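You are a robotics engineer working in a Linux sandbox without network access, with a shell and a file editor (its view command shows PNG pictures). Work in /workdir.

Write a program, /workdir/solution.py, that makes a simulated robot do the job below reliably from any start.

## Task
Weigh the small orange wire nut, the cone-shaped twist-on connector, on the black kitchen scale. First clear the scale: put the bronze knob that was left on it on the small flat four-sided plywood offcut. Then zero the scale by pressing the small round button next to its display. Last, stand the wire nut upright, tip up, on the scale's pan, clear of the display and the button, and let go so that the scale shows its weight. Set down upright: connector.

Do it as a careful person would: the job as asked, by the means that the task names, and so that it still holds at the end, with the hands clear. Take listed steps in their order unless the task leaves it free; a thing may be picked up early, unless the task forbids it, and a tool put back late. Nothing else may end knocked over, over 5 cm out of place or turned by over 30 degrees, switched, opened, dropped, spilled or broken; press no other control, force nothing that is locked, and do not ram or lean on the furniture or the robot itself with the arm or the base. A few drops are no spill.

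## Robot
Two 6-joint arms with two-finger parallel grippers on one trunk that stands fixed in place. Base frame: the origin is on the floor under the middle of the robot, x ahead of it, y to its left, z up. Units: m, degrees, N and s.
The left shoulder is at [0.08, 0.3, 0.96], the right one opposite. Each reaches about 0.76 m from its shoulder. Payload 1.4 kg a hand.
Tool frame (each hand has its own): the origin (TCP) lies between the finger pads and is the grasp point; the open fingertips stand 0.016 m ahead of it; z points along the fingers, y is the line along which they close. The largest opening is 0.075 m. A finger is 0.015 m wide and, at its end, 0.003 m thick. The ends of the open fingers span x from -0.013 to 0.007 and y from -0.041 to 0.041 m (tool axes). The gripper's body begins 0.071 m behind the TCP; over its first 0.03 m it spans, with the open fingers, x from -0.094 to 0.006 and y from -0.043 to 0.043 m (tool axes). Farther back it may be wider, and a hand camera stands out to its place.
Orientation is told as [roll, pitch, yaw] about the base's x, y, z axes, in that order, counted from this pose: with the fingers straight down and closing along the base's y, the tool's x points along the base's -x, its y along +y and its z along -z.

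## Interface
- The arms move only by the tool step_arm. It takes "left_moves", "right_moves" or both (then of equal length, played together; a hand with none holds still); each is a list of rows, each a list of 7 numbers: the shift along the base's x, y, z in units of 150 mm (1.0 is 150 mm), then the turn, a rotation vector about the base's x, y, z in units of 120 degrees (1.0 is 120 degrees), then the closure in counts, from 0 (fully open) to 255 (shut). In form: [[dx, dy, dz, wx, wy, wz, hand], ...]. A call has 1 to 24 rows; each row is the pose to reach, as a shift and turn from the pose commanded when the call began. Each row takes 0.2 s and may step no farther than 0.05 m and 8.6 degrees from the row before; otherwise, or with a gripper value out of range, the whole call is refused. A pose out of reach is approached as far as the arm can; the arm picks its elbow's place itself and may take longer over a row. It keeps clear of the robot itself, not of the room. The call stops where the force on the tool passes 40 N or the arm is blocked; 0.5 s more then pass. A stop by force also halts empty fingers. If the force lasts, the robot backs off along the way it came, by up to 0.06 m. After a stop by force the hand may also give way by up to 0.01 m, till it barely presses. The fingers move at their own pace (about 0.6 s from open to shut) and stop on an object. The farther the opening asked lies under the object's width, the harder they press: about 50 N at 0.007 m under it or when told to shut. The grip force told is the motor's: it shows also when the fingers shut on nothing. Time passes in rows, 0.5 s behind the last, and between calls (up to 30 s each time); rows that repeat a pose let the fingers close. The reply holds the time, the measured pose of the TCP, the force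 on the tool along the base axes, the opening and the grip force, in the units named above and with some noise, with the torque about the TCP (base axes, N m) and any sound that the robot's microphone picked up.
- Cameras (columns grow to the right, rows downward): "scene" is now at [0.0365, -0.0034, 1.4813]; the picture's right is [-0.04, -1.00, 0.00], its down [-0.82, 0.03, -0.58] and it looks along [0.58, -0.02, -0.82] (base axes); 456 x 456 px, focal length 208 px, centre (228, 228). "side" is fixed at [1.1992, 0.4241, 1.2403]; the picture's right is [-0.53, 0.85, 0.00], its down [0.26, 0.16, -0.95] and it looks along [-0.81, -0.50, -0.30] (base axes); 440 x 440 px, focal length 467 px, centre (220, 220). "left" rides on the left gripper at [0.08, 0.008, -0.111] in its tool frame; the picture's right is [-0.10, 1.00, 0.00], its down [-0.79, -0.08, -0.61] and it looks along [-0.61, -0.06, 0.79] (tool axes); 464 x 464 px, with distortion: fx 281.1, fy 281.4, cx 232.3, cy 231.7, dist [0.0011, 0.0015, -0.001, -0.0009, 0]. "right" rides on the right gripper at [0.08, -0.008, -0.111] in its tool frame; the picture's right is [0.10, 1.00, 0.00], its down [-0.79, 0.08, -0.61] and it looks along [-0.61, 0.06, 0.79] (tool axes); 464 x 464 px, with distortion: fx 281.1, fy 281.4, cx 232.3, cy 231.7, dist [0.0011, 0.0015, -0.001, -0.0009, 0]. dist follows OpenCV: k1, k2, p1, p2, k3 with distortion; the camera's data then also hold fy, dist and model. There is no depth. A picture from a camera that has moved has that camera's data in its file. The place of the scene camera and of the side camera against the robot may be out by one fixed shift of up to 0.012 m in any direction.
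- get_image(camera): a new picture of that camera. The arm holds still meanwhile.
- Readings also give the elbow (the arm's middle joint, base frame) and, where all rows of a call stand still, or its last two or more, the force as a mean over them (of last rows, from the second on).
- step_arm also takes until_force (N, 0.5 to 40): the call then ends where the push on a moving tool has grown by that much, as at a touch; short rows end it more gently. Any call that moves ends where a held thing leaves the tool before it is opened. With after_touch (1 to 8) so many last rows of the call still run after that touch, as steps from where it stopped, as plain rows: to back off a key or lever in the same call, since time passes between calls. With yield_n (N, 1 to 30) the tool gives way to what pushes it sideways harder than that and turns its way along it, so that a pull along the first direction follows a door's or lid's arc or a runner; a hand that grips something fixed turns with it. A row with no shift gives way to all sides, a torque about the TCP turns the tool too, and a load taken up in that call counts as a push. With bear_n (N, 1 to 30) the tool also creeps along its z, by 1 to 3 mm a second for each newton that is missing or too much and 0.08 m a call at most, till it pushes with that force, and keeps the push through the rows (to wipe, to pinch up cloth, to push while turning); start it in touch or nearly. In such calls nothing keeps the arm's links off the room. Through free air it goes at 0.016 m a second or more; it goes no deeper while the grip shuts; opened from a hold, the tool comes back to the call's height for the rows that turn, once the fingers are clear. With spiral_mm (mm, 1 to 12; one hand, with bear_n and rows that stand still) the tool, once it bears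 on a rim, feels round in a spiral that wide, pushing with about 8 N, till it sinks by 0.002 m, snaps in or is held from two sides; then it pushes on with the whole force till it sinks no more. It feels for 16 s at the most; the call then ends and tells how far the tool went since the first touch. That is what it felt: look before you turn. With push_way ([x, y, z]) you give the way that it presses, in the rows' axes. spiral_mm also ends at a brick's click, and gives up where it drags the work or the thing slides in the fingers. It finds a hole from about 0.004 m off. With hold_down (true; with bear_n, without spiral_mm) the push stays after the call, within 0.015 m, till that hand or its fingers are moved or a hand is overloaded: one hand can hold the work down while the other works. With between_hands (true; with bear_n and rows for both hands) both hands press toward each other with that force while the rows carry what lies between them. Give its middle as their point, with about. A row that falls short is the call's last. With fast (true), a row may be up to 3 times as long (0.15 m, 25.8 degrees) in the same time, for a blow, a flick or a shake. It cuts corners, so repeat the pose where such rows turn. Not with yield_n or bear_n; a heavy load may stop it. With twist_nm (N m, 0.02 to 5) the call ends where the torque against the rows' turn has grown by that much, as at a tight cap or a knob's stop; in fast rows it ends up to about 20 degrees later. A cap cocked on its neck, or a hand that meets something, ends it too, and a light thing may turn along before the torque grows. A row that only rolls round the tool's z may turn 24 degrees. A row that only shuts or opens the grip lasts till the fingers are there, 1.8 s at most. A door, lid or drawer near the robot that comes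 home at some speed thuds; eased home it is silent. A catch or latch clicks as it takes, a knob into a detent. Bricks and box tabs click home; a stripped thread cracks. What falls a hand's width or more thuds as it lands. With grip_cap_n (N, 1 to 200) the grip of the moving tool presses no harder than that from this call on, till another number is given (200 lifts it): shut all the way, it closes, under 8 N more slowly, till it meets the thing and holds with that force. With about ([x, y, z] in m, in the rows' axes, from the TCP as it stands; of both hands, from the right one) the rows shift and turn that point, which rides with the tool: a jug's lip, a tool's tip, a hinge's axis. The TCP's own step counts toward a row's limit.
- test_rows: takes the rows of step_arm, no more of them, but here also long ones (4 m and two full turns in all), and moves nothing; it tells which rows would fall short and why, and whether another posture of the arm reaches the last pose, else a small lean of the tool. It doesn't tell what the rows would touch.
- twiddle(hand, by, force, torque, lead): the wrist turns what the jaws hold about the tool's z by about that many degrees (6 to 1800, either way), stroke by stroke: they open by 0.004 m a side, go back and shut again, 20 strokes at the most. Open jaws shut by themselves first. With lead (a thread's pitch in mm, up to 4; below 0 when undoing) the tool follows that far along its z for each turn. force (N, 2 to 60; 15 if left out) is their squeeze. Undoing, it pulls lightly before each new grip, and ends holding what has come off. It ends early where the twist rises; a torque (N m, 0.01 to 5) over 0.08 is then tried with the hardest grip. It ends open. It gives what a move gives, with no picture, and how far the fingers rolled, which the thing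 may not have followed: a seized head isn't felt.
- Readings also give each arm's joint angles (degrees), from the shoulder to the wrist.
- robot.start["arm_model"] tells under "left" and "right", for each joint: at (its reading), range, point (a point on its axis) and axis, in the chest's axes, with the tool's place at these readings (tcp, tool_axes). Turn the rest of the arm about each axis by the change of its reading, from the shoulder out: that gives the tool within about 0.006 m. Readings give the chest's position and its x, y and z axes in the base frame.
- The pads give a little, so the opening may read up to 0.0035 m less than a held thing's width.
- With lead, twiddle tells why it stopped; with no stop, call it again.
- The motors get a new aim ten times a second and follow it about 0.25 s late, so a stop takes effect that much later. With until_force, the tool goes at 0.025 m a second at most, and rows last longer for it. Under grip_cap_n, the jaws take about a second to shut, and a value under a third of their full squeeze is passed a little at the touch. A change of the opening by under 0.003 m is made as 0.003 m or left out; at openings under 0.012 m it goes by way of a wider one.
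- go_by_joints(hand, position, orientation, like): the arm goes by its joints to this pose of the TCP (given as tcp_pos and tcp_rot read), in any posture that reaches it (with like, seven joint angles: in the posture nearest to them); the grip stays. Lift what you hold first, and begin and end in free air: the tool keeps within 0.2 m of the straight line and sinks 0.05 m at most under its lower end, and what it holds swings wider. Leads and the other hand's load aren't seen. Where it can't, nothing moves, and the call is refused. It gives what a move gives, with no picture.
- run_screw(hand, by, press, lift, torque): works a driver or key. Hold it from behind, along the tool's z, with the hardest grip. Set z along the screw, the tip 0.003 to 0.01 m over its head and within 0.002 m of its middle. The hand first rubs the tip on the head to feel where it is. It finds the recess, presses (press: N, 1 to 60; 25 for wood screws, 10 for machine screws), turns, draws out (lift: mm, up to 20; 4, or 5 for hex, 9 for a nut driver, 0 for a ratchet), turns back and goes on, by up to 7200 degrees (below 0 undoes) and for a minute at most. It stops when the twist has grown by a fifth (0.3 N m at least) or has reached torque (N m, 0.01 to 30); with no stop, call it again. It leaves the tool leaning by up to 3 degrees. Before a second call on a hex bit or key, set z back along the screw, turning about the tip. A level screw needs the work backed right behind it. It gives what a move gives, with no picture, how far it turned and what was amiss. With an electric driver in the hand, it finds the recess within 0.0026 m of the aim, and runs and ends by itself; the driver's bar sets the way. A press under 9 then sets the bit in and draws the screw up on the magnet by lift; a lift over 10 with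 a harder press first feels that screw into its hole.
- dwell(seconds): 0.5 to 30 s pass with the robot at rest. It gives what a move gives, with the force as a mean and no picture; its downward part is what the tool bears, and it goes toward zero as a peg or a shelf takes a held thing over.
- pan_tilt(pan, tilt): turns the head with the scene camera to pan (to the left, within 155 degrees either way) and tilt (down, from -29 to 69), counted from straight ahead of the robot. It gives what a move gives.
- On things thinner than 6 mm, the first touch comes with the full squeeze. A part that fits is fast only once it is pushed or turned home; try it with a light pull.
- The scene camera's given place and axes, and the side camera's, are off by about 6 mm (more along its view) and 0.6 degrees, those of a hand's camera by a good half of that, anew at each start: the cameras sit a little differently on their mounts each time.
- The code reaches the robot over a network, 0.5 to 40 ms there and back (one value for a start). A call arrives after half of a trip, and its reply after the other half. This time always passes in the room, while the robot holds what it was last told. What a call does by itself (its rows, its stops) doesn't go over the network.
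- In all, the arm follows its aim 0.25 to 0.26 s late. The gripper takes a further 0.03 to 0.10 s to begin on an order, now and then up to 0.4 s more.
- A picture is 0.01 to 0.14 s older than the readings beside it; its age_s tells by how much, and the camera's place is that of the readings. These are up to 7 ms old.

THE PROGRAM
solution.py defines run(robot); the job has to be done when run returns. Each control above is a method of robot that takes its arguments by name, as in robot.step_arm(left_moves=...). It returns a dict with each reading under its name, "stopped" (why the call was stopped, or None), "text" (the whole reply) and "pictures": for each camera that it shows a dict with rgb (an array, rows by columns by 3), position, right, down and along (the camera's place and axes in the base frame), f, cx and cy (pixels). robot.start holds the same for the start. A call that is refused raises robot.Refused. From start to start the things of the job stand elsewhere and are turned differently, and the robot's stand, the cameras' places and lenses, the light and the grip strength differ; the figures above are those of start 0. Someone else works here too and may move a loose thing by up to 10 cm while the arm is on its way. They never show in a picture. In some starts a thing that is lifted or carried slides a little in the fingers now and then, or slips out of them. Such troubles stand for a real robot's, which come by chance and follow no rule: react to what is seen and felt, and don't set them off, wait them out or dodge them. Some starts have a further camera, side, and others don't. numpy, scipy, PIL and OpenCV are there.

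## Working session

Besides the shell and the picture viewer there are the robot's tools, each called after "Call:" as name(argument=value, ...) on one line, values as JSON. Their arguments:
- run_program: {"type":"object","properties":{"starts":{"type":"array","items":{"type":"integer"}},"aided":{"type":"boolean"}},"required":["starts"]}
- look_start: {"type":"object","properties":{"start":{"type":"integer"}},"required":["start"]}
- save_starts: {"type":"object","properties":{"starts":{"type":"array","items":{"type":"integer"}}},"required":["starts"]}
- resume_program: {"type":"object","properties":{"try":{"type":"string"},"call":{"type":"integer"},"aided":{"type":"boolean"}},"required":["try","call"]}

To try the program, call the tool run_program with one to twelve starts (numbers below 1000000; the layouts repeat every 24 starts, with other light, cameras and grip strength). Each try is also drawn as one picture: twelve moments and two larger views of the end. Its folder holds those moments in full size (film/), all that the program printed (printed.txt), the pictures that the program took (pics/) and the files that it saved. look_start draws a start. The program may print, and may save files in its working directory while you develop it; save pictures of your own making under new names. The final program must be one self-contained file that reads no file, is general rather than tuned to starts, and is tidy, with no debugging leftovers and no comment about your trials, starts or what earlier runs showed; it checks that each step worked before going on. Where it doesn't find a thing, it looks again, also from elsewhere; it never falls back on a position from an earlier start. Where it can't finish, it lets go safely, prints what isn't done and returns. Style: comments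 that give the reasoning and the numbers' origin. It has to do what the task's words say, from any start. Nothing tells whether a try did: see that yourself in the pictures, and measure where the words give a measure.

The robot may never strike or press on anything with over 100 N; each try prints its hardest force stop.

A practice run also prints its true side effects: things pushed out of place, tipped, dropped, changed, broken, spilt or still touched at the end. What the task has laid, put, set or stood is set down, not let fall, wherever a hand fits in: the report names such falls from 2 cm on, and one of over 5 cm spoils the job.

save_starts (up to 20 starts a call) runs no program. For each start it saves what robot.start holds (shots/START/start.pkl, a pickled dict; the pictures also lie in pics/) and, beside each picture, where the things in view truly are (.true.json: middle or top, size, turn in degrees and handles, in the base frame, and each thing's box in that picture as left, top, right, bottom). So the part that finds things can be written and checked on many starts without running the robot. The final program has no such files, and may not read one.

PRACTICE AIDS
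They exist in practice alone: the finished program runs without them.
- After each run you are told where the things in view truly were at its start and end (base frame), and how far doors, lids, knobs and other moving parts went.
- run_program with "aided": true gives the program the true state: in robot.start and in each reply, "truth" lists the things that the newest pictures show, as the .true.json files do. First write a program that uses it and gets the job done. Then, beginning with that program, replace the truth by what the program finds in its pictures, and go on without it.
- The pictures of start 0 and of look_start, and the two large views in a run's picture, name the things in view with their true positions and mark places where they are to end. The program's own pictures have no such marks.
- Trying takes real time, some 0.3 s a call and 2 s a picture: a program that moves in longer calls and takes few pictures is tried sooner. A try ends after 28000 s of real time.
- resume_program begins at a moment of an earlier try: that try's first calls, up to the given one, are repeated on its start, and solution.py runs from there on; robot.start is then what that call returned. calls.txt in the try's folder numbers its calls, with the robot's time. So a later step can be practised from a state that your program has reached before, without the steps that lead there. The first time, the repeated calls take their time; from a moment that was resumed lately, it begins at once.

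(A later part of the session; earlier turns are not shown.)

```bash
cd /workdir; cat > summ.py <<'E'
import pickle, json, glob
for i in range(40):
    s=pickle.load(open(f'shots/{i}/start.pkl','rb'))
    th={}
    for f in glob.glob(f'shots/{i}/pics/*.true.json'):
        for t in json.load(open(f))['things']:
            th[t['name']]=t
    p=s['pictures']
    print(i, list(p), 'chest',s['chest position'],'L',s['left_tcp_pos'],'R',s['right_tcp_pos'], s['head pan, tilt'], [ (p[c]['f'],p[c]['rgb'].shape[0]) for c in p])
    for n,t in sorted(th.items()):
        if n in('cedar shim','third hinge screw'):continue
        print('     ',n,t.get('centre',t.get('top')),t.get('size'),t.get('yaw'),t.get('tilt'),t.get('foot_top_z'))
E
python3 summ.py | head -220
```

```text
0 ['scene', 'right', 'left', 'side'] chest [0.0, 0.0002, 0.9599] L [0.3984, 0.2996, 0.8855] R [0.3974, -0.3002, 0.8845] [-2.4, 54.8] [(207.9, 456), (281.1, 464), (281.1, 464), (466.6, 440)]
      bronze cabinet knob [0.658, 0.044, 0.911] [0.032, 0.032, 0.027] 164.0 0 [0.898, 0.925]
      kitchen scale [0.65, 0.0, 0.889] [0.17, 0.22, 0.018] -90.0 0 [0.88, 0.898]
      kitchen scale pan [0.668, 0.0, 0.898] [0.146, 0.14] -90.0 None None
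      kitchen scale tare button [0.564, -0.055, 0.899] None None None None
      plywood offcut [0.658, -0.272, 0.889] [0.1, 0.075, 0.018] 1.0 0 [0.88, 0.898]
      shelf support clip [0.66, 0.26, 0.886] [0.028, 0.02, 0.012] 90.0 0 [0.88, 0.892]
      wire connector [0.701, 0.257, 0.892] [0.016, 0.016, 0.025] 124.0 0 [0.88, 0.905]
1 ['scene', 'right', 'left', 'side'] chest [0.0, -0.0001, 0.9601] L [0.3962, 0.2997, 0.8873] R [0.397, -0.3029, 0.8841] [1.6, 52.2] [(202.3, 456), (281.1, 464), (281.1, 464), (495.5, 440)]
      bronze cabinet knob [0.603, -0.051, 0.911] [0.032, 0.032, 0.027] -145.0 0 [0.898, 0.925]
      kitchen scale [0.65, 0.0, 0.889] [0.17, 0.22, 0.018] -90.0 0 [0.88, 0.898]
      kitchen scale pan [0.668, 0.0, 0.898] [0.146, 0.14] -90.0 None None
      kitchen scale tare button [0.564, -0.055, 0.899] None None None None
      plywood offcut [0.502, -0.206, 0.889] [0.1, 0.075, 0.018] 90.0 0 [0.88, 0.898]
      shelf support clip [0.66, 0.26, 0.886] [0.028, 0.02, 0.012] 90.0 0 [0.88, 0.892]
      wire connector [0.616, 0.125, 0.892] [0.016, 0.016, 0.025] 179.0 0 [0.88, 0.905]
2 ['scene', 'right', 'left', 'side'] chest [-0.0001, 0.0, 0.9601] L [0.3985, 0.2974, 0.8851] R [0.3962, -0.3011, 0.8844] [-3.2, 48.0] [(208.6, 456), (281.1, 464), (281.1, 464), (424.2, 440)]
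      bronze cabinet knob [0.673, -0.098, 0.911] [0.032, 0.032, 0.027] -146.0 0 [0.898, 0.925]
      fourth hinge screw [0.83, 0.354, 0.898] None None None None
      kitchen scale [0.65, -0.05, 0.889] [0.17, 0.22, 0.018] -90.0 0 [0.88, 0.898]
      kitchen scale pan [0.668, -0.05, 0.898] [0.146, 0.14] -90.0 None None
      kitchen scale tare button [0.564, -0.105, 0.899] None None None None
      plywood offcut [0.603, -0.37, 0.889] [0.1, 0.075, 0.018] -153.0 0 [0.88, 0.898]
      shelf support clip [0.66, 0.21, 0.886] [0.028, 0.02, 0.012] 90.0 0 [0.88, 0.892]
      wire connector [0.67, 0.265, 0.892] [0.016, 0.016, 0.025] 118.0 0 [0.88, 0.905]
3 ['scene', 'right', 'left', 'side'] chest [-0.0002, -0.0, 0.96] L [0.3959, 0.3016, 0.8858] R [0.3974, -0.3007, 0.8845] [2.6, 44.8] [(227.0, 456), (281.1, 464), (281.1, 464), (569.6, 440)]
      bronze cabinet knob [0.606, 0.045, 0.911] [0.032, 0.032, 0.027] -73.0 0 [0.898, 0.925]
      kitchen scale [0.65, 0.1, 0.889] [0.17, 0.22, 0.018] -90.0 0 [0.88, 0.898]
      kitchen scale pan [0.668, 0.1, 0.898] [0.146, 0.14] -90.0 None None
      kitchen scale tare button [0.564, 0.045, 0.899] None None None None
      plywood offcut [0.653, -0.107, 0.889] [0.1, 0.075, 0.018] 23.0 0 [0.88, 0.898]
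      shelf support clip [0.66, 0.36, 0.886] [0.028, 0.02, 0.012] 90.0 0 [0.88, 0.892]
      wire connector [0.731, 0.212, 0.892] [0.016, 0.016, 0.025] 158.0 0 [0.88, 0.905]
4 ['scene', 'right', 'left', 'side'] chest [0.0002, -0.0, 0.9601] L [0.3964, 0.2993, 0.8855] R [0.3992, -0.3023, 0.8843] [3.5, 49.4] [(220.2, 456), (281.1, 464), (281.1, 464), (604.4, 440)]
      bronze cabinet knob [0.622, -0.005, 0.911] [0.032, 0.032, 0.027] -123.0 0 [0.898, 0.925]
      kitchen scale [0.65, 0.0, 0.889] [0.17, 0.22, 0.018] -90.0 0 [0.88, 0.898]
      kitchen scale pan [0.668, 0.0, 0.898] [0.146, 0.14] -90.0 None None
      kitchen scale tare button [0.564, -0.055, 0.899] None None None None
      plywood offcut [0.672, -0.175, 0.889] [0.1, 0.075, 0.018] 57.0 0 [0.88, 0.898]
      shelf support clip [0.66, 0.26, 0.886] [0.028, 0.02, 0.012] 90.0 0 [0.88, 0.892]
      wire connector [0.738, 0.182, 0.892] [0.016, 0.016, 0.025] 31.0 0 [0.88, 0.905]
5 ['scene', 'right', 'left', 'side'] chest [0.0, 0.0, 0.9598] L [0.3966, 0.3032, 0.8857] R [0.3975, -0.3027, 0.8843] [4.1, 53.2] [(172.9, 456), (281.1, 464), (281.1, 464), (565.6, 440)]
      bronze cabinet knob [0.739, 0.043, 0.911] [0.032, 0.032, 0.027] 82.0 0 [0.898, 0.925]
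      kitchen scale [0.65, 0.05, 0.889] [0.17, 0.22, 0.018] -90.0 0 [0.88, 0.898]
      kitchen scale pan [0.668, 0.05, 0.898] [0.146, 0.14] -90.0 None None
      kitchen scale tare button [0.564, -0.005, 0.899] None None None None
      plywood offcut [0.516, -0.138, 0.889] [0.1, 0.075, 0.018] 63.0 0 [0.88, 0.898]
      second hinge screw [0.83, 0.214, 0.912] None None None None
      shelf support clip [0.66, 0.31, 0.886] [0.028, 0.02, 0.012] 90.0 0 [0.88, 0.892]
      wire connector [0.724, 0.332, 0.892] [0.016, 0.016, 0.025] -50.0 0 [0.88, 0.905]
6 ['scene', 'right', 'left', 'side'] chest [0.0001, 0.0, 0.9601] L [0.3979, 0.3001, 0.886] R [0.398, -0.3002, 0.8845] [-4.8, 49.5] [(233.9, 456), (281.1, 464), (281.1, 464), (472.7, 440)]
      bronze cabinet knob [0.596, 0.06, 0.911] [0.032, 0.032, 0.027] 46.0 0 [0.898, 0.925]
      kitchen scale [0.65, 0.0, 0.889] [0.17, 0.22, 0.018] -90.0 0 [0.88, 0.898]
      kitchen scale pan [0.668, 0.0, 0.898] [0.146, 0.14] -90.0 None None
      kitchen scale tare button [0.564, -0.055, 0.899] None None None None
      plywood offcut [0.572, -0.261, 0.889] [0.1, 0.075, 0.018] -148.0 0 [0.88, 0.898]
      shelf support clip [0.66, 0.26, 0.886] [0.028, 0.02, 0.012] 90.0 0 [0.88, 0.892]
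      wire connector [0.598, 0.109, 0.892] [0.016, 0.016, 0.025] -135.0 0 [0.88, 0.905]
7 ['scene', 'right', 'left', 'side'] chest [-0.0001, 0.0001, 0.9601] L [0.3966, 0.3004, 0.8849] R [0.3995, -0.3031, 0.884] [-9.6, 36.4] [(173.0, 456), (281.1, 464), (281.1, 464), (593.8, 440)]
      bronze cabinet knob [0.624, 0.064, 0.911] [0.032, 0.032, 0.027] 93.0 0 [0.898, 0.925]
      kitchen scale [0.65, 0.05, 0.889] [0.17, 0.22, 0.018] -90.0 0 [0.88, 0.898]
      kitchen scale pan [0.668, 0.05, 0.898] [0.146, 0.14] -90.0 None None
      kitchen scale tare button [0.564, -0.005, 0.899] None None None None
      plywood offcut [0.648, -0.114, 0.889] [0.1, 0.075, 0.018] 140.0 0 [0.88, 0.898]
      second hinge screw [0.83, 0.214, 0.912] None None None None
      shelf support clip [0.66, 0.31, 0.886] [0.028, 0.02, 0.012] 90.0 0 [0.88, 0.892]
      wire connector [0.715, 0.241, 0.892] [0.016, 0.016, 0.025] -62.0 0 [0.88, 0.905]
8 ['scene', 'right', 'left', 'side'] chest [-0.0001, 0.0001, 0.9599] L [0.3972, 0.299, 0.8842] R [0.3937, -0.3027, 0.884] [-7.2, 38.0] [(194.7, 456), (281.1, 464), (281.1, 464), (529.8, 440)]
      bronze cabinet knob [0.617, 0.04, 0.911] [0.032, 0.032, 0.027] -113.0 0 [0.898, 0.925]
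      kitchen scale [0.65, 0.05, 0.889] [0.17, 0.22, 0.018] -90.0 0 [0.88, 0.898]
      kitchen scale pan [0.668, 0.05, 0.898] [0.146, 0.14] -90.0 None None
      kitchen scale tare button [0.564, -0.005, 0.899] None None None None
      plywood offcut [0.604, -0.146, 0.889] [0.1, 0.075, 0.018] -142.0 0 [0.88, 0.898]
      second hinge screw [0.83, 0.214, 0.912] None None None None
      shelf support clip [0.66, 0.31, 0.886] [0.028, 0.02, 0.012] 90.0 0 [0.88, 0.892]
      wire connector [0.712, 0.249, 0.892] [0.016, 0.016, 0.025] 63.0 0 [0.88, 0.905]
9 ['scene', 'right', 'left', 'side'] chest [-0.0001, 0.0, 0.96] L [0.3988, 0.3011, 0.8847] R [0.397, -0.3033, 0.8843] [6.1, 43.2] [(197.9, 456), (281.1, 464), (281.1, 464), (568.9, 440)]
      bronze cabinet knob [0.618, 0.059, 0.911] [0.032, 0.032, 0.027] -141.0 0 [0.898, 0.925]
      kitchen scale [0.65, 0.05, 0.889] [0.17, 0.22, 0.018] -90.0 0 [0.88, 0.898]
      kitchen scale pan [0.668, 0.05, 0.898] [0.146, 0.14] -90.0 None None
      kitchen scale tare button [0.564, -0.005, 0.899] None None None None
      plywood offcut [0.577, -0.156, 0.889] [0.1, 0.075, 0.018] -112.0 0 [0.88, 0.898]
      second hinge screw [0.83, 0.214, 0.912] None None None None
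      shelf support clip [0.66, 0.31, 0.886] [0.028, 0.02, 0.012] 90.0 0 [0.88, 0.892]
      wire connector [0.698, 0.226, 0.892] [0.016, 0.016, 0.025] -20.0 0 [0.88, 0.905]
10 ['scene', 'right', 'left', 'side'] chest [-0.0001, 0.0, 0.9601] L [0.3966, 0.2973, 0.8847] R [0.3946, -0.3027, 0.8845] [-7.7, 55.1] [(215.8, 456), (281.1, 464), (281.1, 464), (521.1, 440)]
      bronze cabinet knob [0.631, 0.012, 0.911] [0.032, 0.032, 0.027] -54.0 0 [0.898, 0.925]
      kitchen scale [0.65, 0.0, 0.889] [0.17, 0.22, 0.018] -90.0 0 [0.88, 0.898]
      kitchen scale pan [0.668, 0.0, 0.898] [0.146, 0.14] -90.0 None None
      kitchen scale tare button [0.564, -0.055, 0.899] None None None None
      plywood offcut [0.694, -0.235, 0.889] [0.1, 0.075, 0.018] -95.0 0 [0.88, 0.898]
      shelf support clip [0.66, 0.26, 0.886] [0.028, 0.02, 0.012] 90.0 0 [0.88, 0.892]
      wire connector [0.643, 0.171, 0.892] [0.016, 0.016, 0.025] -42.0 0 [0.88, 0.905]
11 ['scene', 'right', 'left', 'side'] chest [-0.0002, 0.0002, 0.9599] L [0.3971, 0.2997, 0.885] R [0.397, -0.3033, 0.8843] [-12.1, 38.5] [(229.0, 456), (281.1, 464), (281.1, 464), (539.1, 440)]
      bronze cabinet knob [0.682, 0.068, 0.911] [0.032, 0.032, 0.027] -20.0 0 [0.898, 0.925]
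      kitchen scale [0.65, 0.0, 0.889] [0.17, 0.22, 0.018] -90.0 0 [0.88, 0.898]
      kitchen scale pan [0.668, 0.0, 0.898] [0.146, 0.14] -90.0 None None
      kitchen scale tare button [0.564, -0.055, 0.899] None None None None
      plywood offcut [0.644, -0.237, 0.889] [0.1, 0.075, 0.018] -53.0 0 [0.88, 0.898]
      shelf support clip [0.66, 0.26, 0.886] [0.028, 0.02, 0.012] 90.0 0 [0.88, 0.892]
      wire connector [0.648, 0.13, 0.892] [0.016, 0.016, 0.025] 77.0 0 [0.88, 0.905]
12 ['scene', 'right', 'left', 'side'] chest [0.0, -0.0001, 0.96] L [0.3962, 0.3027, 0.8864] R [0.3973, -0.3025, 0.8843] [-14.1, 53.6] [(209.6, 456), (281.1, 464), (281.1, 464), (493.5, 440)]
      bronze cabinet knob [0.619, -0.004, 0.911] [0.032, 0.032, 0.027] -25.0 0 [0.898, 0.925]
      kitchen scale [0.65, 0.05, 0.889] [0.17, 0.22, 0.018] -90.0 0 [0.88, 0.898]
      kitchen scale pan [0.668, 0.05, 0.898] [0.146, 0.14] -90.0 None None
      kitchen scale tare button [0.564, -0.005, 0.899] None None None None
      plywood offcut [0.598, -0.257, 0.889] [0.1, 0.075, 0.018] 96.0 0 [0.88, 0.898]
      second hinge screw [0.83, 0.214, 0.912] None None None None
      shelf support clip [0.66, 0.31, 0.886] [0.028, 0.02, 0.012] 90.0 0 [0.88, 0.892]
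      wire connector [0.614, 0.156, 0.892] [0.016, 0.016, 0.025] 95.0 0 [0.88, 0.905]
13 ['scene', 'right', 'left', 'side'] chest [0.0, -0.0001, 0.96] L [0.3974, 0.3029, 0.8856] R [0.3979, -0.3021, 0.8843] [10.2, 55.1] [(176.3, 456), (281.1, 464), (281.1, 464), (549.9, 440)]
      bronze cabinet knob [0.678, -0.037, 0.911] [0.032, 0.032, 0.027] -140.0 0 [0.898, 0.925]
      kitchen scale [0.65, 0.0, 0.889] [0.17, 0.22, 0.018] -90.0 0 [0.88, 0.898]
      kitchen scale pan [0.668, 0.0, 0.898] [0.146, 0.14] -90.0 None None
      kitchen scale tare button [0.564, -0.055, 0.899] None None None None
      plywood offcut [0.682, -0.168, 0.889] [0.1, 0.075, 0.018] -113.0 0 [0.88, 0.898]
      shelf support clip [0.66, 0.26, 0.886] [0.028, 0.02, 0.012] 90.0 0 [0.88, 0.892]
      wire connector [0.645, 0.222, 0.892] [0.016, 0.016, 0.025] -173.0 0 [0.88, 0.905]
14 ['scene', 'right', 'left', 'side'] chest [-0.0, 0.0, 0.96] L [0.3981, 0.2967, 0.8848] R [0.3973, -0.3, 0.8822] [-12.3, 36.3] [(209.2, 456), (281.1, 464), (281.1, 464), (460.9, 440)]
      bronze cabinet knob [0.656, -0.038, 0.911] [0.032, 0.032, 0.027] -155.0 0 [0.898, 0.925]
      kitchen scale [0.65, -0.05, 0.889] [0.17, 0.22, 0.018] -90.0 0 [0.88, 0.898]
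      kitchen scale pan [0.668, -0.05, 0.898] [0.146, 0.14] -90.0 None None
      kitchen scale tare button [0.564, -0.105, 0.899] None None None None
      plywood offcut [0.571, -0.35, 0.889] [0.1, 0.075, 0.018] -160.0 0 [0.88, 0.898]
      shelf support clip [0.66, 0.21, 0.886] [0.028, 0.02, 0.012] 90.0 0 [0.88, 0.892]
      wire connector [0.722, 0.247, 0.892] [0.016, 0.016, 0.025] 108.0 0 [0.88, 0.905]
15 ['scene', 'right', 'left', 'side'] chest [-0.0002, 0.0, 0.9599] L [0.397, 0.3006, 0.8863] R [0.398, -0.3013, 0.885] [5.6, 52.4] [(215.3, 456), (281.1, 464), (281.1, 464), (520.1, 440)]
      bronze cabinet knob [0.66, 0.024, 0.911] [0.032, 0.032, 0.027] -100.0 0 [0.898, 0.925]
      kitchen scale [0.65, 0.05, 0.889] [0.17, 0.22, 0.018] -90.0 0 [0.88, 0.898]
      kitchen scale pan [0.668, 0.05, 0.898] [0.146, 0.14] -90.0 None None
      kitchen scale tare button [0.564, -0.005, 0.899] None None None None
      plywood offcut [0.577, -0.161, 0.889] [0.1, 0.075, 0.018] 127.0 0 [0.88, 0.898]
      second hinge screw [0.83, 0.214, 0.912] None None None None
      shelf support clip [0.66, 0.31, 0.886] [0.028, 0.02, 0.012] 90.0 0 [0.88, 0.892]
      wire connector [0.655, 0.23, 0.892] [0.016, 0.016, 0.025] 27.0 0 [0.88, 0.905]
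16 ['scene', 'right', 'left', 'side'] chest [0.0002, 0.0, 0.96] L [0.3934, 0.3006, 0.8902] R [0.3967, -0.3006, 0.8848] [2.4, 50.5] [(210.0, 456), (281.1, 464), (281.1, 464), (604.4, 440)]
      bronze cabinet knob [0.619, -0.096, 0.911] [0.032, 0.032, 0.027] 165.0 0 [0.898, 0.925]
      flat marking pencil [0.77, 0.532, 0.883] [0.165, 0.014, 0.007] 98.0 0 [0.88, 0.887]
      fourth hinge screw [0.83, 0.304, 0.898] None None None None
      kitchen scale [0.65, -0.1, 0.889] [0.17, 0.22, 0.018] -90.0 0 [0.88, 0.898]
      kitchen scale pan [0.668, -0.1, 0.898] [0.146, 0.14] -90.0 None None
      kitchen scale tare button [0.564, -0.155, 0.899] None None None None
      plywood offcut [0.68, -0.265, 0.889] [0.1, 0.075, 0.018] 49.0 0 [0.88, 0.898]
      shelf support clip [0.66, 0.16, 0.886] [0.028, 0.02, 0.012] 90.0 0 [0.88, 0.892]
      wire connector [0.699, 0.097, 0.892] [0.016, 0.016, 0.025] 158.0 0 [0.88, 0.905]
17 ['scene', 'right', 'left', 'side'] chest [0.0, -0.0002, 0.9599] L [0.3981, 0.3031, 0.8852] R [0.3973, -0.303, 0.8842] [8.8, 49.0] [(192.8, 456), (281.1, 464), (281.1, 464), (604.4, 440)]
      bronze cabinet knob [0.765, 0.023, 0.911] [0.032, 0.032, 0.027] 77.0 0 [0.898, 0.925]
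      kitchen scale [0.7, 0.05, 0.889] [0.17, 0.22, 0.018] -90.0 0 [0.88, 0.898]
      kitchen scale pan [0.718, 0.05, 0.898] [0.146, 0.14] -90.0 None None
      kitchen scale tare button [0.614, -0.005, 0.899] None None None None
      plywood offcut [0.63, -0.139, 0.889] [0.1, 0.075, 0.018] 123.0 0 [0.88, 0.898]
      shelf support clip [0.71, 0.31, 0.886] [0.028, 0.02, 0.012] 90.0 0 [0.88, 0.892]
      wire connector [0.794, 0.314, 0.892] [0.016, 0.016, 0.025] -121.0 0 [0.88, 0.905]
18 ['scene', 'right', 'left', 'side'] chest [-0.0001, -0.0002, 0.9601] L [0.3986, 0.2991, 0.8844] R [0.3963, -0.3032, 0.8842] [-4.7, 50.3] [(223.4, 456), (281.1, 464), (281.1, 464), (491.8, 440)]
      bronze cabinet knob [0.673, -0.008, 0.911] [0.032, 0.032, 0.027] 77.0 0 [0.898, 0.925]
      kitchen scale [0.65, -0.05, 0.889] [0.17, 0.22, 0.018] -90.0 0 [0.88, 0.898]
      kitchen scale pan [0.668, -0.05, 0.898] [0.146, 0.14] -90.0 None None
      kitchen scale tare button [0.564, -0.105, 0.899] None None None None
      plywood offcut [0.545, -0.218, 0.889] [0.1, 0.075, 0.018] -109.0 0 [0.88, 0.898]
      shelf support clip [0.66, 0.21, 0.886] [0.028, 0.02, 0.012] 90.0 0 [0.88, 0.892]
      wire connector [0.586, 0.095, 0.892] [0.016, 0.016, 0.025] -139.0 0 [0.88, 0.905]
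19 ['scene', 'right', 'left', 'side'] chest [-0.0, 0.0001, 0.9599] L [0.3974, 0.3007, 0.8861] R [0.3982, -0.3033, 0.8844] [4.1, 50.4] [(230.7, 456), (281.1, 464), (281.1, 464), (540.4, 440)]
      bronze cabinet knob [0.623, 0.007, 0.911] [0.032, 0.032, 0.027] -15.0 0 [0.898, 0.925]
      kitchen scale [0.65, 0.05, 0.889] [0.17, 0.22, 0.018] -90.0 0 [0.88, 0.898]
      kitchen scale pan [0.668, 0.05, 0.898] [0.146, 0.14] -90.0 None None
      kitchen scale tare button [0.564, -0.005, 0.899] None None None None
      plywood offcut [0.543, -0.188, 0.889] [0.1, 0.075, 0.018] -82.0 0 [0.88, 0.898]
      shelf support clip [0.66, 0.31, 0.886] [0.028, 0.02, 0.012] 90.0 0 [0.88, 0.892]
      wire connector [0.58, 0.301, 0.892] [0.016, 0.016, 0.025] -66.0 0 [0.88, 0.905]
20 ['scene', 'right', 'left', 'side'] chest [0.0001, -0.0001, 0.96] L [0.399, 0.3, 0.8852] R [0.3973, -0.303, 0.8833] [-11.3, 39.2] [(175.6, 456), (281.1, 464), (281.1, 464), (604.4, 440)]
      bronze cabinet knob [0.615, 0.091, 0.911] [0.032, 0.032, 0.027] -45.0 0 [0.898, 0.925]
      kitchen scale [0.65, 0.05, 0.889] [0.17, 0.22, 0.018] -90.0 0 [0.88, 0.898]
      kitchen scale pan [0.668, 0.05, 0.898] [0.146, 0.14] -90.0 None None
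      kitchen scale tare button [0.564, -0.005, 0.899] None None None None
      plywood offcut [0.668, -0.202, 0.889] [0.1, 0.075, 0.018] -23.0 0 [0.88, 0.898]
      shelf support clip [0.66, 0.31, 0.886] [0.028, 0.02, 0.012] 90.0 0 [0.88, 0.892]
      wire connector [0.569, 0.209, 0.892] [0.016, 0.016, 0.025] 178.0 0 [0.88, 0.905]
21 ['scene', 'right', 'left', 'side'] chest [-0.0, -0.0, 0.96] L [0.3959, 0.3037, 0.8879] R [0.3969, -0.2992, 0.8844] [9.0, 36.5] [(181.0, 456), (281.1, 464), (281.1, 464), (554.0, 440)]
      bronze cabinet knob [0.665, 0.064, 0.911] [0.032, 0.032, 0.027] 134.0 0 [0.898, 0.925]
      kitchen scale [0.65, 0.05, 0.889] [0.17, 0.22, 0.018] -90.0 0 [0.88, 0.898]
      kitchen scale pan [0.668, 0.05, 0.898] [0.146, 0.14] -90.0 None None
      kitchen scale tare button [0.564, -0.005, 0.899] None None None None
      plywood offcut [0.676, -0.165, 0.889] [0.1, 0.075, 0.018] 136.0 0 [0.88, 0.898]
      second hinge screw [0.83, 0.214, 0.912] None None None None
      shelf support clip [0.66, 0.31, 0.886] [0.028, 0.02, 0.012] 90.0 0 [0.88, 0.892]
      wire connector [0.625, 0.325, 0.892] [0.016, 0.016, 0.025] 30.0 0 [0.88, 0.905]
22 ['scene', 'right', 'left', 'side'] chest [-0.0, 0.0, 0.9599] L [0.3936, 0.303, 0.8923] R [0.3988, -0.3036, 0.8839] [-14.1, 35.7] [(188.0, 456), (281.1, 464), (281.1, 464), (604.4, 440)]
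      bronze cabinet knob [0.638, -0.008, 0.911] [0.032, 0.032, 0.027] -132.0 0 [0.898, 0.925]
      kitchen scale [0.65, 0.0, 0.889] [0.17, 0.22, 0.018] -90.0 0 [0.88, 0.898]
      kitchen scale pan [0.668, 0.0, 0.898] [0.146, 0.14] -90.0 None None
      kitchen scale tare button [0.564, -0.055, 0.899] None None None None
      plywood offcut [0.609, -0.262, 0.889] [0.1, 0.075, 0.018] 9.0 0 [0.88, 0.898]
      shelf support clip [0.66, 0.26, 0.886] [0.028, 0.02, 0.012] 90.0 0 [0.88, 0.892]
      wire connector [0.642, 0.186, 0.892] [0.016, 0.016, 0.025] -27.0 0 [0.88, 0.905]
23 ['scene', 'right', 'left', 'side'] chest [-0.0001, 0.0001, 0.96] L [0.3966, 0.3, 0.8856] R [0.3981, -0.2995, 0.8845] [-5.2, 57.1] [(198.5, 456), (281.1, 464), (281.1, 464), (537.9, 440)]
      bronze cabinet knob [0.668, -0.034, 0.911] [0.032, 0.032, 0.027] 145.0 0 [0.898, 0.925]
      kitchen scale [0.65, 0.0, 0.889] [0.17, 0.22, 0.018] -90.0 0 [0.88, 0.898]
      kitchen scale pan [0.668, 0.0, 0.898] [0.146, 0.14] -90.0 None None
      kitchen scale tare button [0.564, -0.055, 0.899] None None None None
      plywood offcut [0.519, -0.236, 0.889] [0.1, 0.075, 0.018] 10.0 0 [0.88, 0.898]
      shelf support clip [0.66, 0.26, 0.886] [0.028, 0.02, 0.012] 90.0 0 [0.88, 0.892]
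      wire connector [0.614, 0.158, 0.892] [0.016, 0.016, 0.025] 141.0 0 [0.88, 0.905]
24 ['scene', 'right', 'left', 'side'] chest [-0.0, 0.0002, 0.96] L [0.3983, 0.3037, 0.885] R [0.3971, -0.3012, 0.8842] [-6.7, 51.0] [(184.0, 456), (281.1, 464), (281.1, 464), (462.6, 440)]
      bronze cabinet knob [0.658, 0.044, 0.911] [0.032, 0.032, 0.027] 164.0 0 [0.898, 0.925]
      kitchen scale [0.65, 0.0, 0.889] [0.17, 0.22, 0.018] -90.0 0 [0.88, 0.898]
      kitchen scale pan [0.668, 0.0, 0.898] [0.146, 0.14] -90.0 None None
      kitchen scale tare button [0.564, -0.055, 0.899] None None None None
      plywood offcut [0.658, -0.272, 0.889] [0.1, 0.075, 0.018] 1.0 0 [0.88, 0.898]
      shelf support clip [0.66, 0.26, 0.886] [0.028, 0.02, 0.012] 90.0 0 [0.88, 0.892]
      wire connector [0.701, 0.257, 0.892] [0.016, 0.016, 0.025] 124.0 0 [0.88, 0.905]
25 ['scene', 'right', 'left', 'side'] chest [0.0, 0.0001, 0.9599] L [0.3941, 0.2993, 0.8871] R [0.3967, -0.303, 0.8842] [-17.7, 44.5] [(192.9, 456), (281.1, 464), (281.1, 464), (490.9, 440)]
      bronze cabinet knob [0.603, -0.051, 0.911] [0.032, 0.032, 0.027] -145.0 0 [0.898, 0.925]
      kitchen scale [0.65, 0.0, 0.889] [0.17, 0.22, 0.018] -90.0 0 [0.88, 0.898]
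      kitchen scale pan [0.668, 0.0, 0.898] [0.146, 0.14] -90.0 None None
      kitchen scale tare button [0.564, -0.055, 0.899] None None None None
      plywood offcut [0.502, -0.206, 0.889] [0.1, 0.075, 0.018] 90.0 0 [0.88, 0.898]
      shelf support clip [0.66, 0.26, 0.886] [0.028, 0.02, 0.012] 90.0 0 [0.88, 0.892]
      wire connector [0.616, 0.125, 0.892] [0.016, 0.016, 0.025] 179.0 0 [0.88, 0.905]
26 ['scene', 'right', 'left', 'side'] chest [-0.0001, 0.0001, 0.9601] L [0.3985, 0.2974, 0.885] R [0.3957, -0.2993, 0.8844] [-3.0, 34.5] [(221.9, 456), (281.1, 464), (281.1, 464), (382.4, 440)]
      bronze cabinet knob [0.673, -0.098, 0.911] [0.032, 0.032, 0.027] -146.0 0 [0.898, 0.925]
```

```bash
cd /workdir; mkdir -p v; python3 -c "
from PIL import Image
for k in range(2):
    W=Image.new('RGB',(456*4,456*3))
    for i in range(12):
        im=Image.open(f'shots/{k*12+i}/pics/000_scene.png').resize((456,456))
        W.paste(im,((i%4)*456,(i//4)*456))
    W.save(f'v/scenes{k}.png')
"
```

```text
(no output)
```

View /workdir/v/scenes0.png

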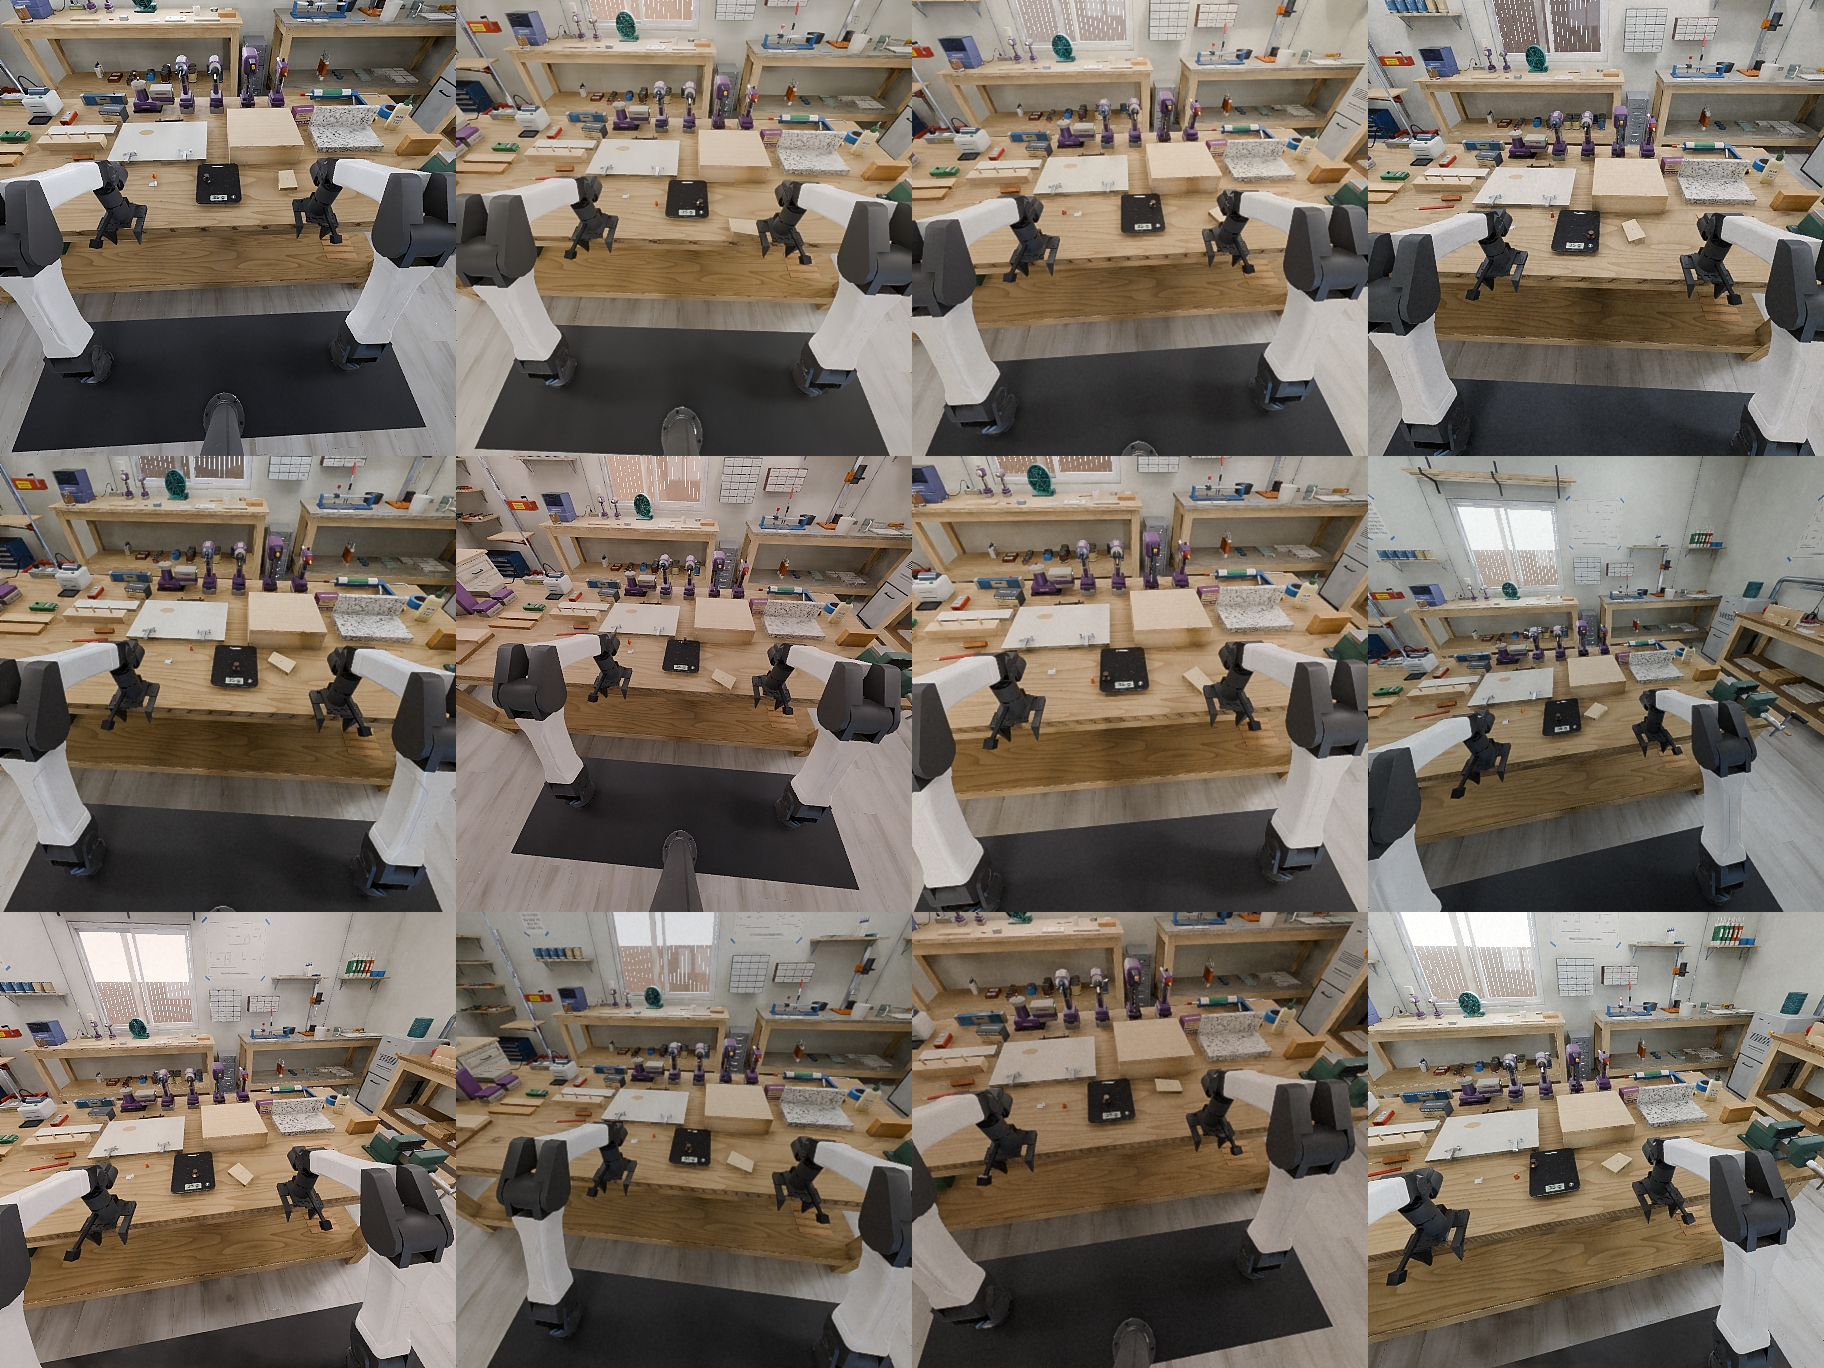

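View /workdir/v/scenes1.png

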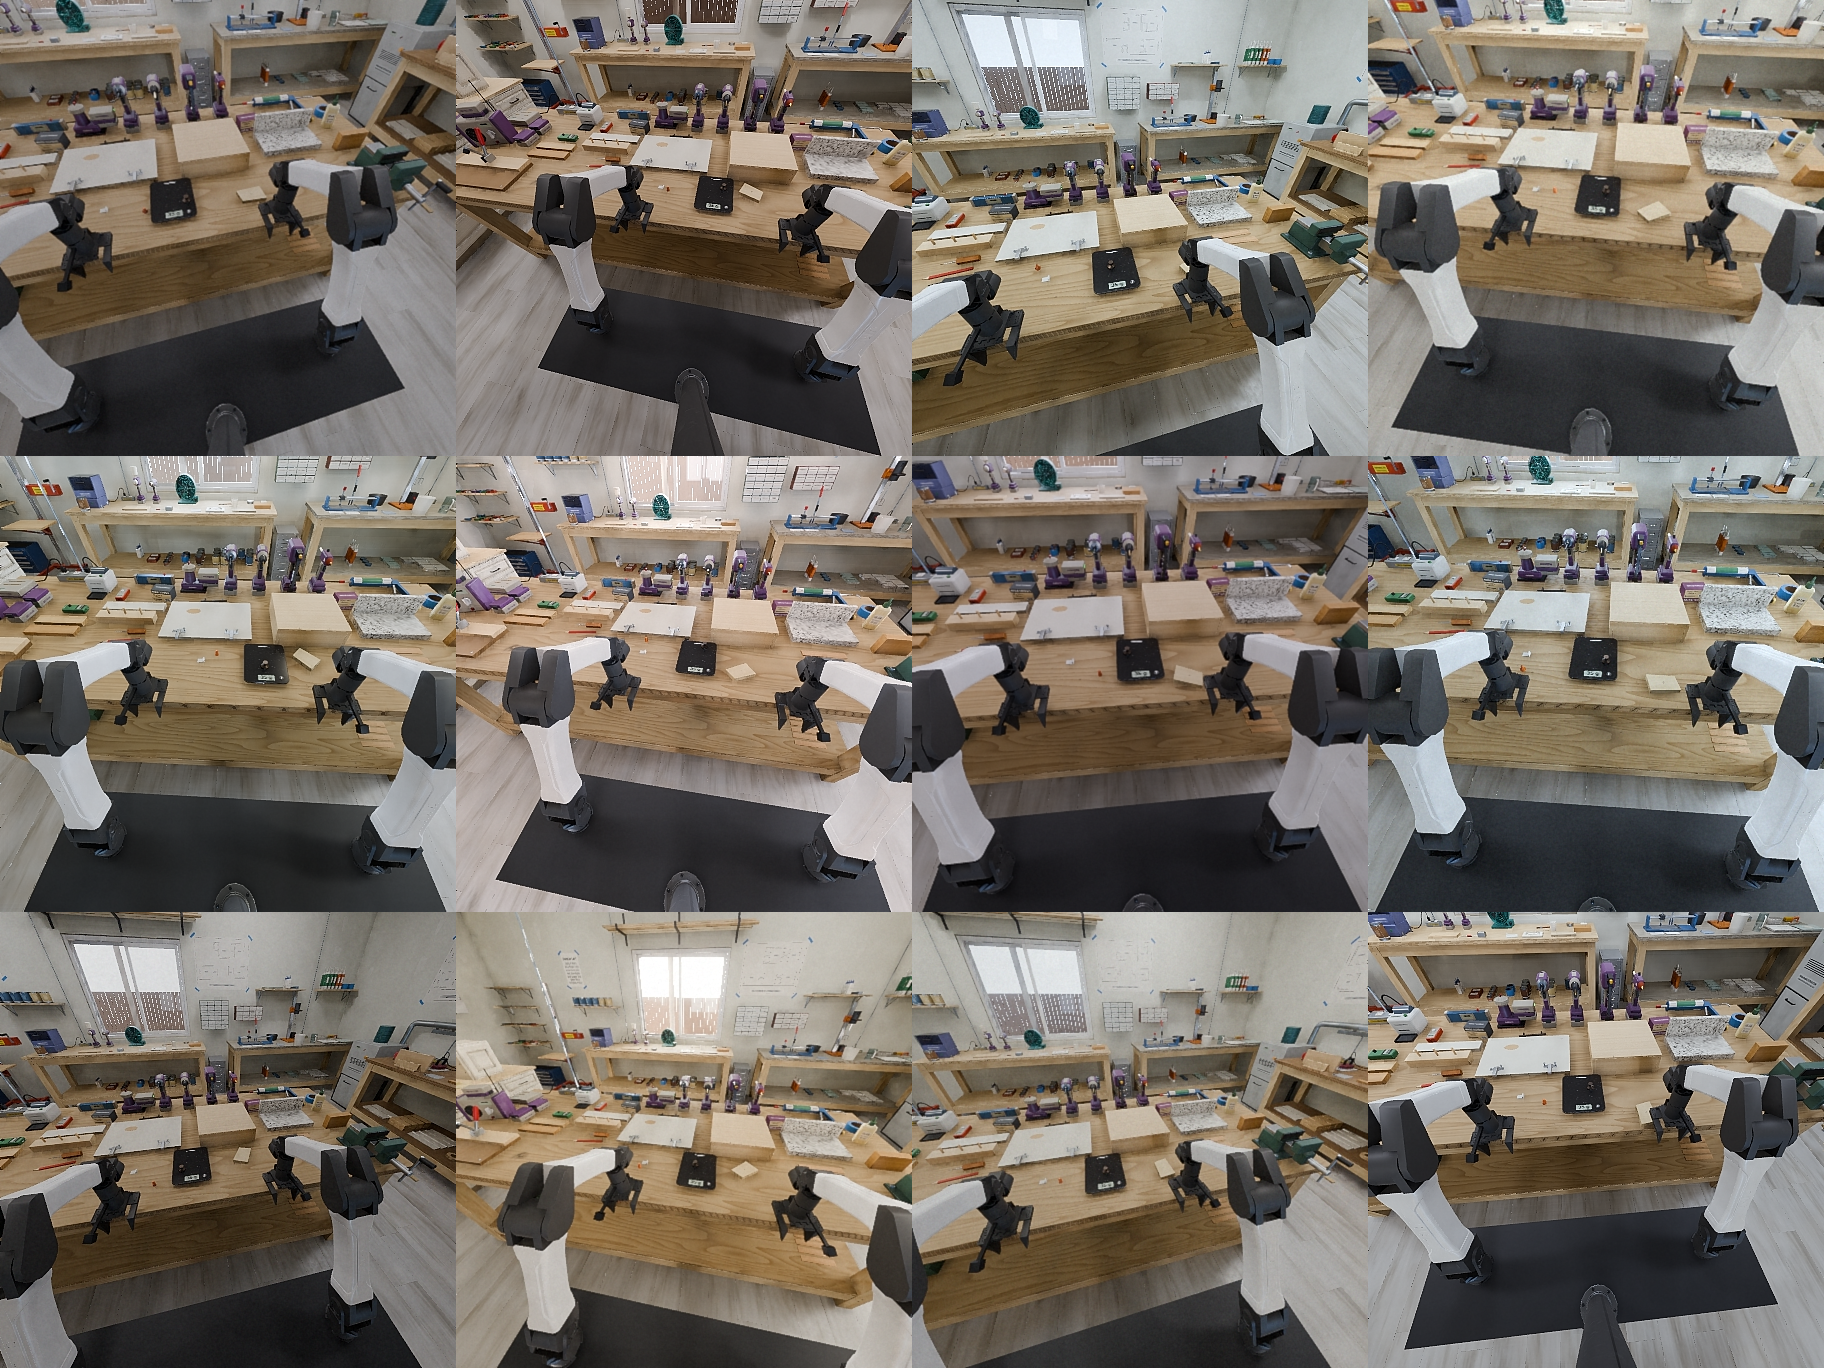

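```bash
cd /workdir; python3 -c "
from PIL import Image
W=Image.new('RGB',(440*4,440*2))
for i in range(8):
    im=Image.open(f'shots/{i}/pics/000_side.png')
    W.paste(im,((i%4)*440,(i//4)*440))
W.save(f'v/sides.png')
im=Image.open('shots/0/pics/000_scene.png').crop((120,110,340,250)).resize((1320,840),Image.BICUBIC).save('v/z.png')
"; python3 summ.py | grep -E "^[0-9]" | cut -c1-60 | tail -14
```

```text
26 ['scene', 'right', 'left', 'side'] chest [-0.0001, 0.0001
27 ['scene', 'right', 'left', 'side'] chest [-0.0002, 0.0, 0
28 ['scene', 'right', 'left', 'side'] chest [-0.0001, -0.000
29 ['scene', 'right', 'left', 'side'] chest [-0.0, 0.0001, 0
30 ['scene', 'right', 'left', 'side'] chest [0.0001, 0.0, 0.
31 ['scene', 'right', 'left', 'side'] chest [-0.0001, 0.0, 0
32 ['scene', 'right', 'left', 'side'] chest [0.0, 0.0001, 0.
33 ['scene', 'right', 'left', 'side'] chest [0.0001, 0.0001,
34 ['scene', 'right', 'left', 'side'] chest [-0.0001, 0.0001
35 ['scene', 'right', 'left', 'side'] chest [0.0002, -0.0001
36 ['scene', 'right', 'left', 'side'] chest [-0.0001, -0.000
37 ['scene', 'right', 'left', 'side'] chest [0.0001, -0.0001
38 ['scene', 'right', 'left', 'side'] chest [0.0001, -0.0, 0
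39 ['scene', 'right', 'left', 'side'] chest [-0.0, 0.0, 0.96
```

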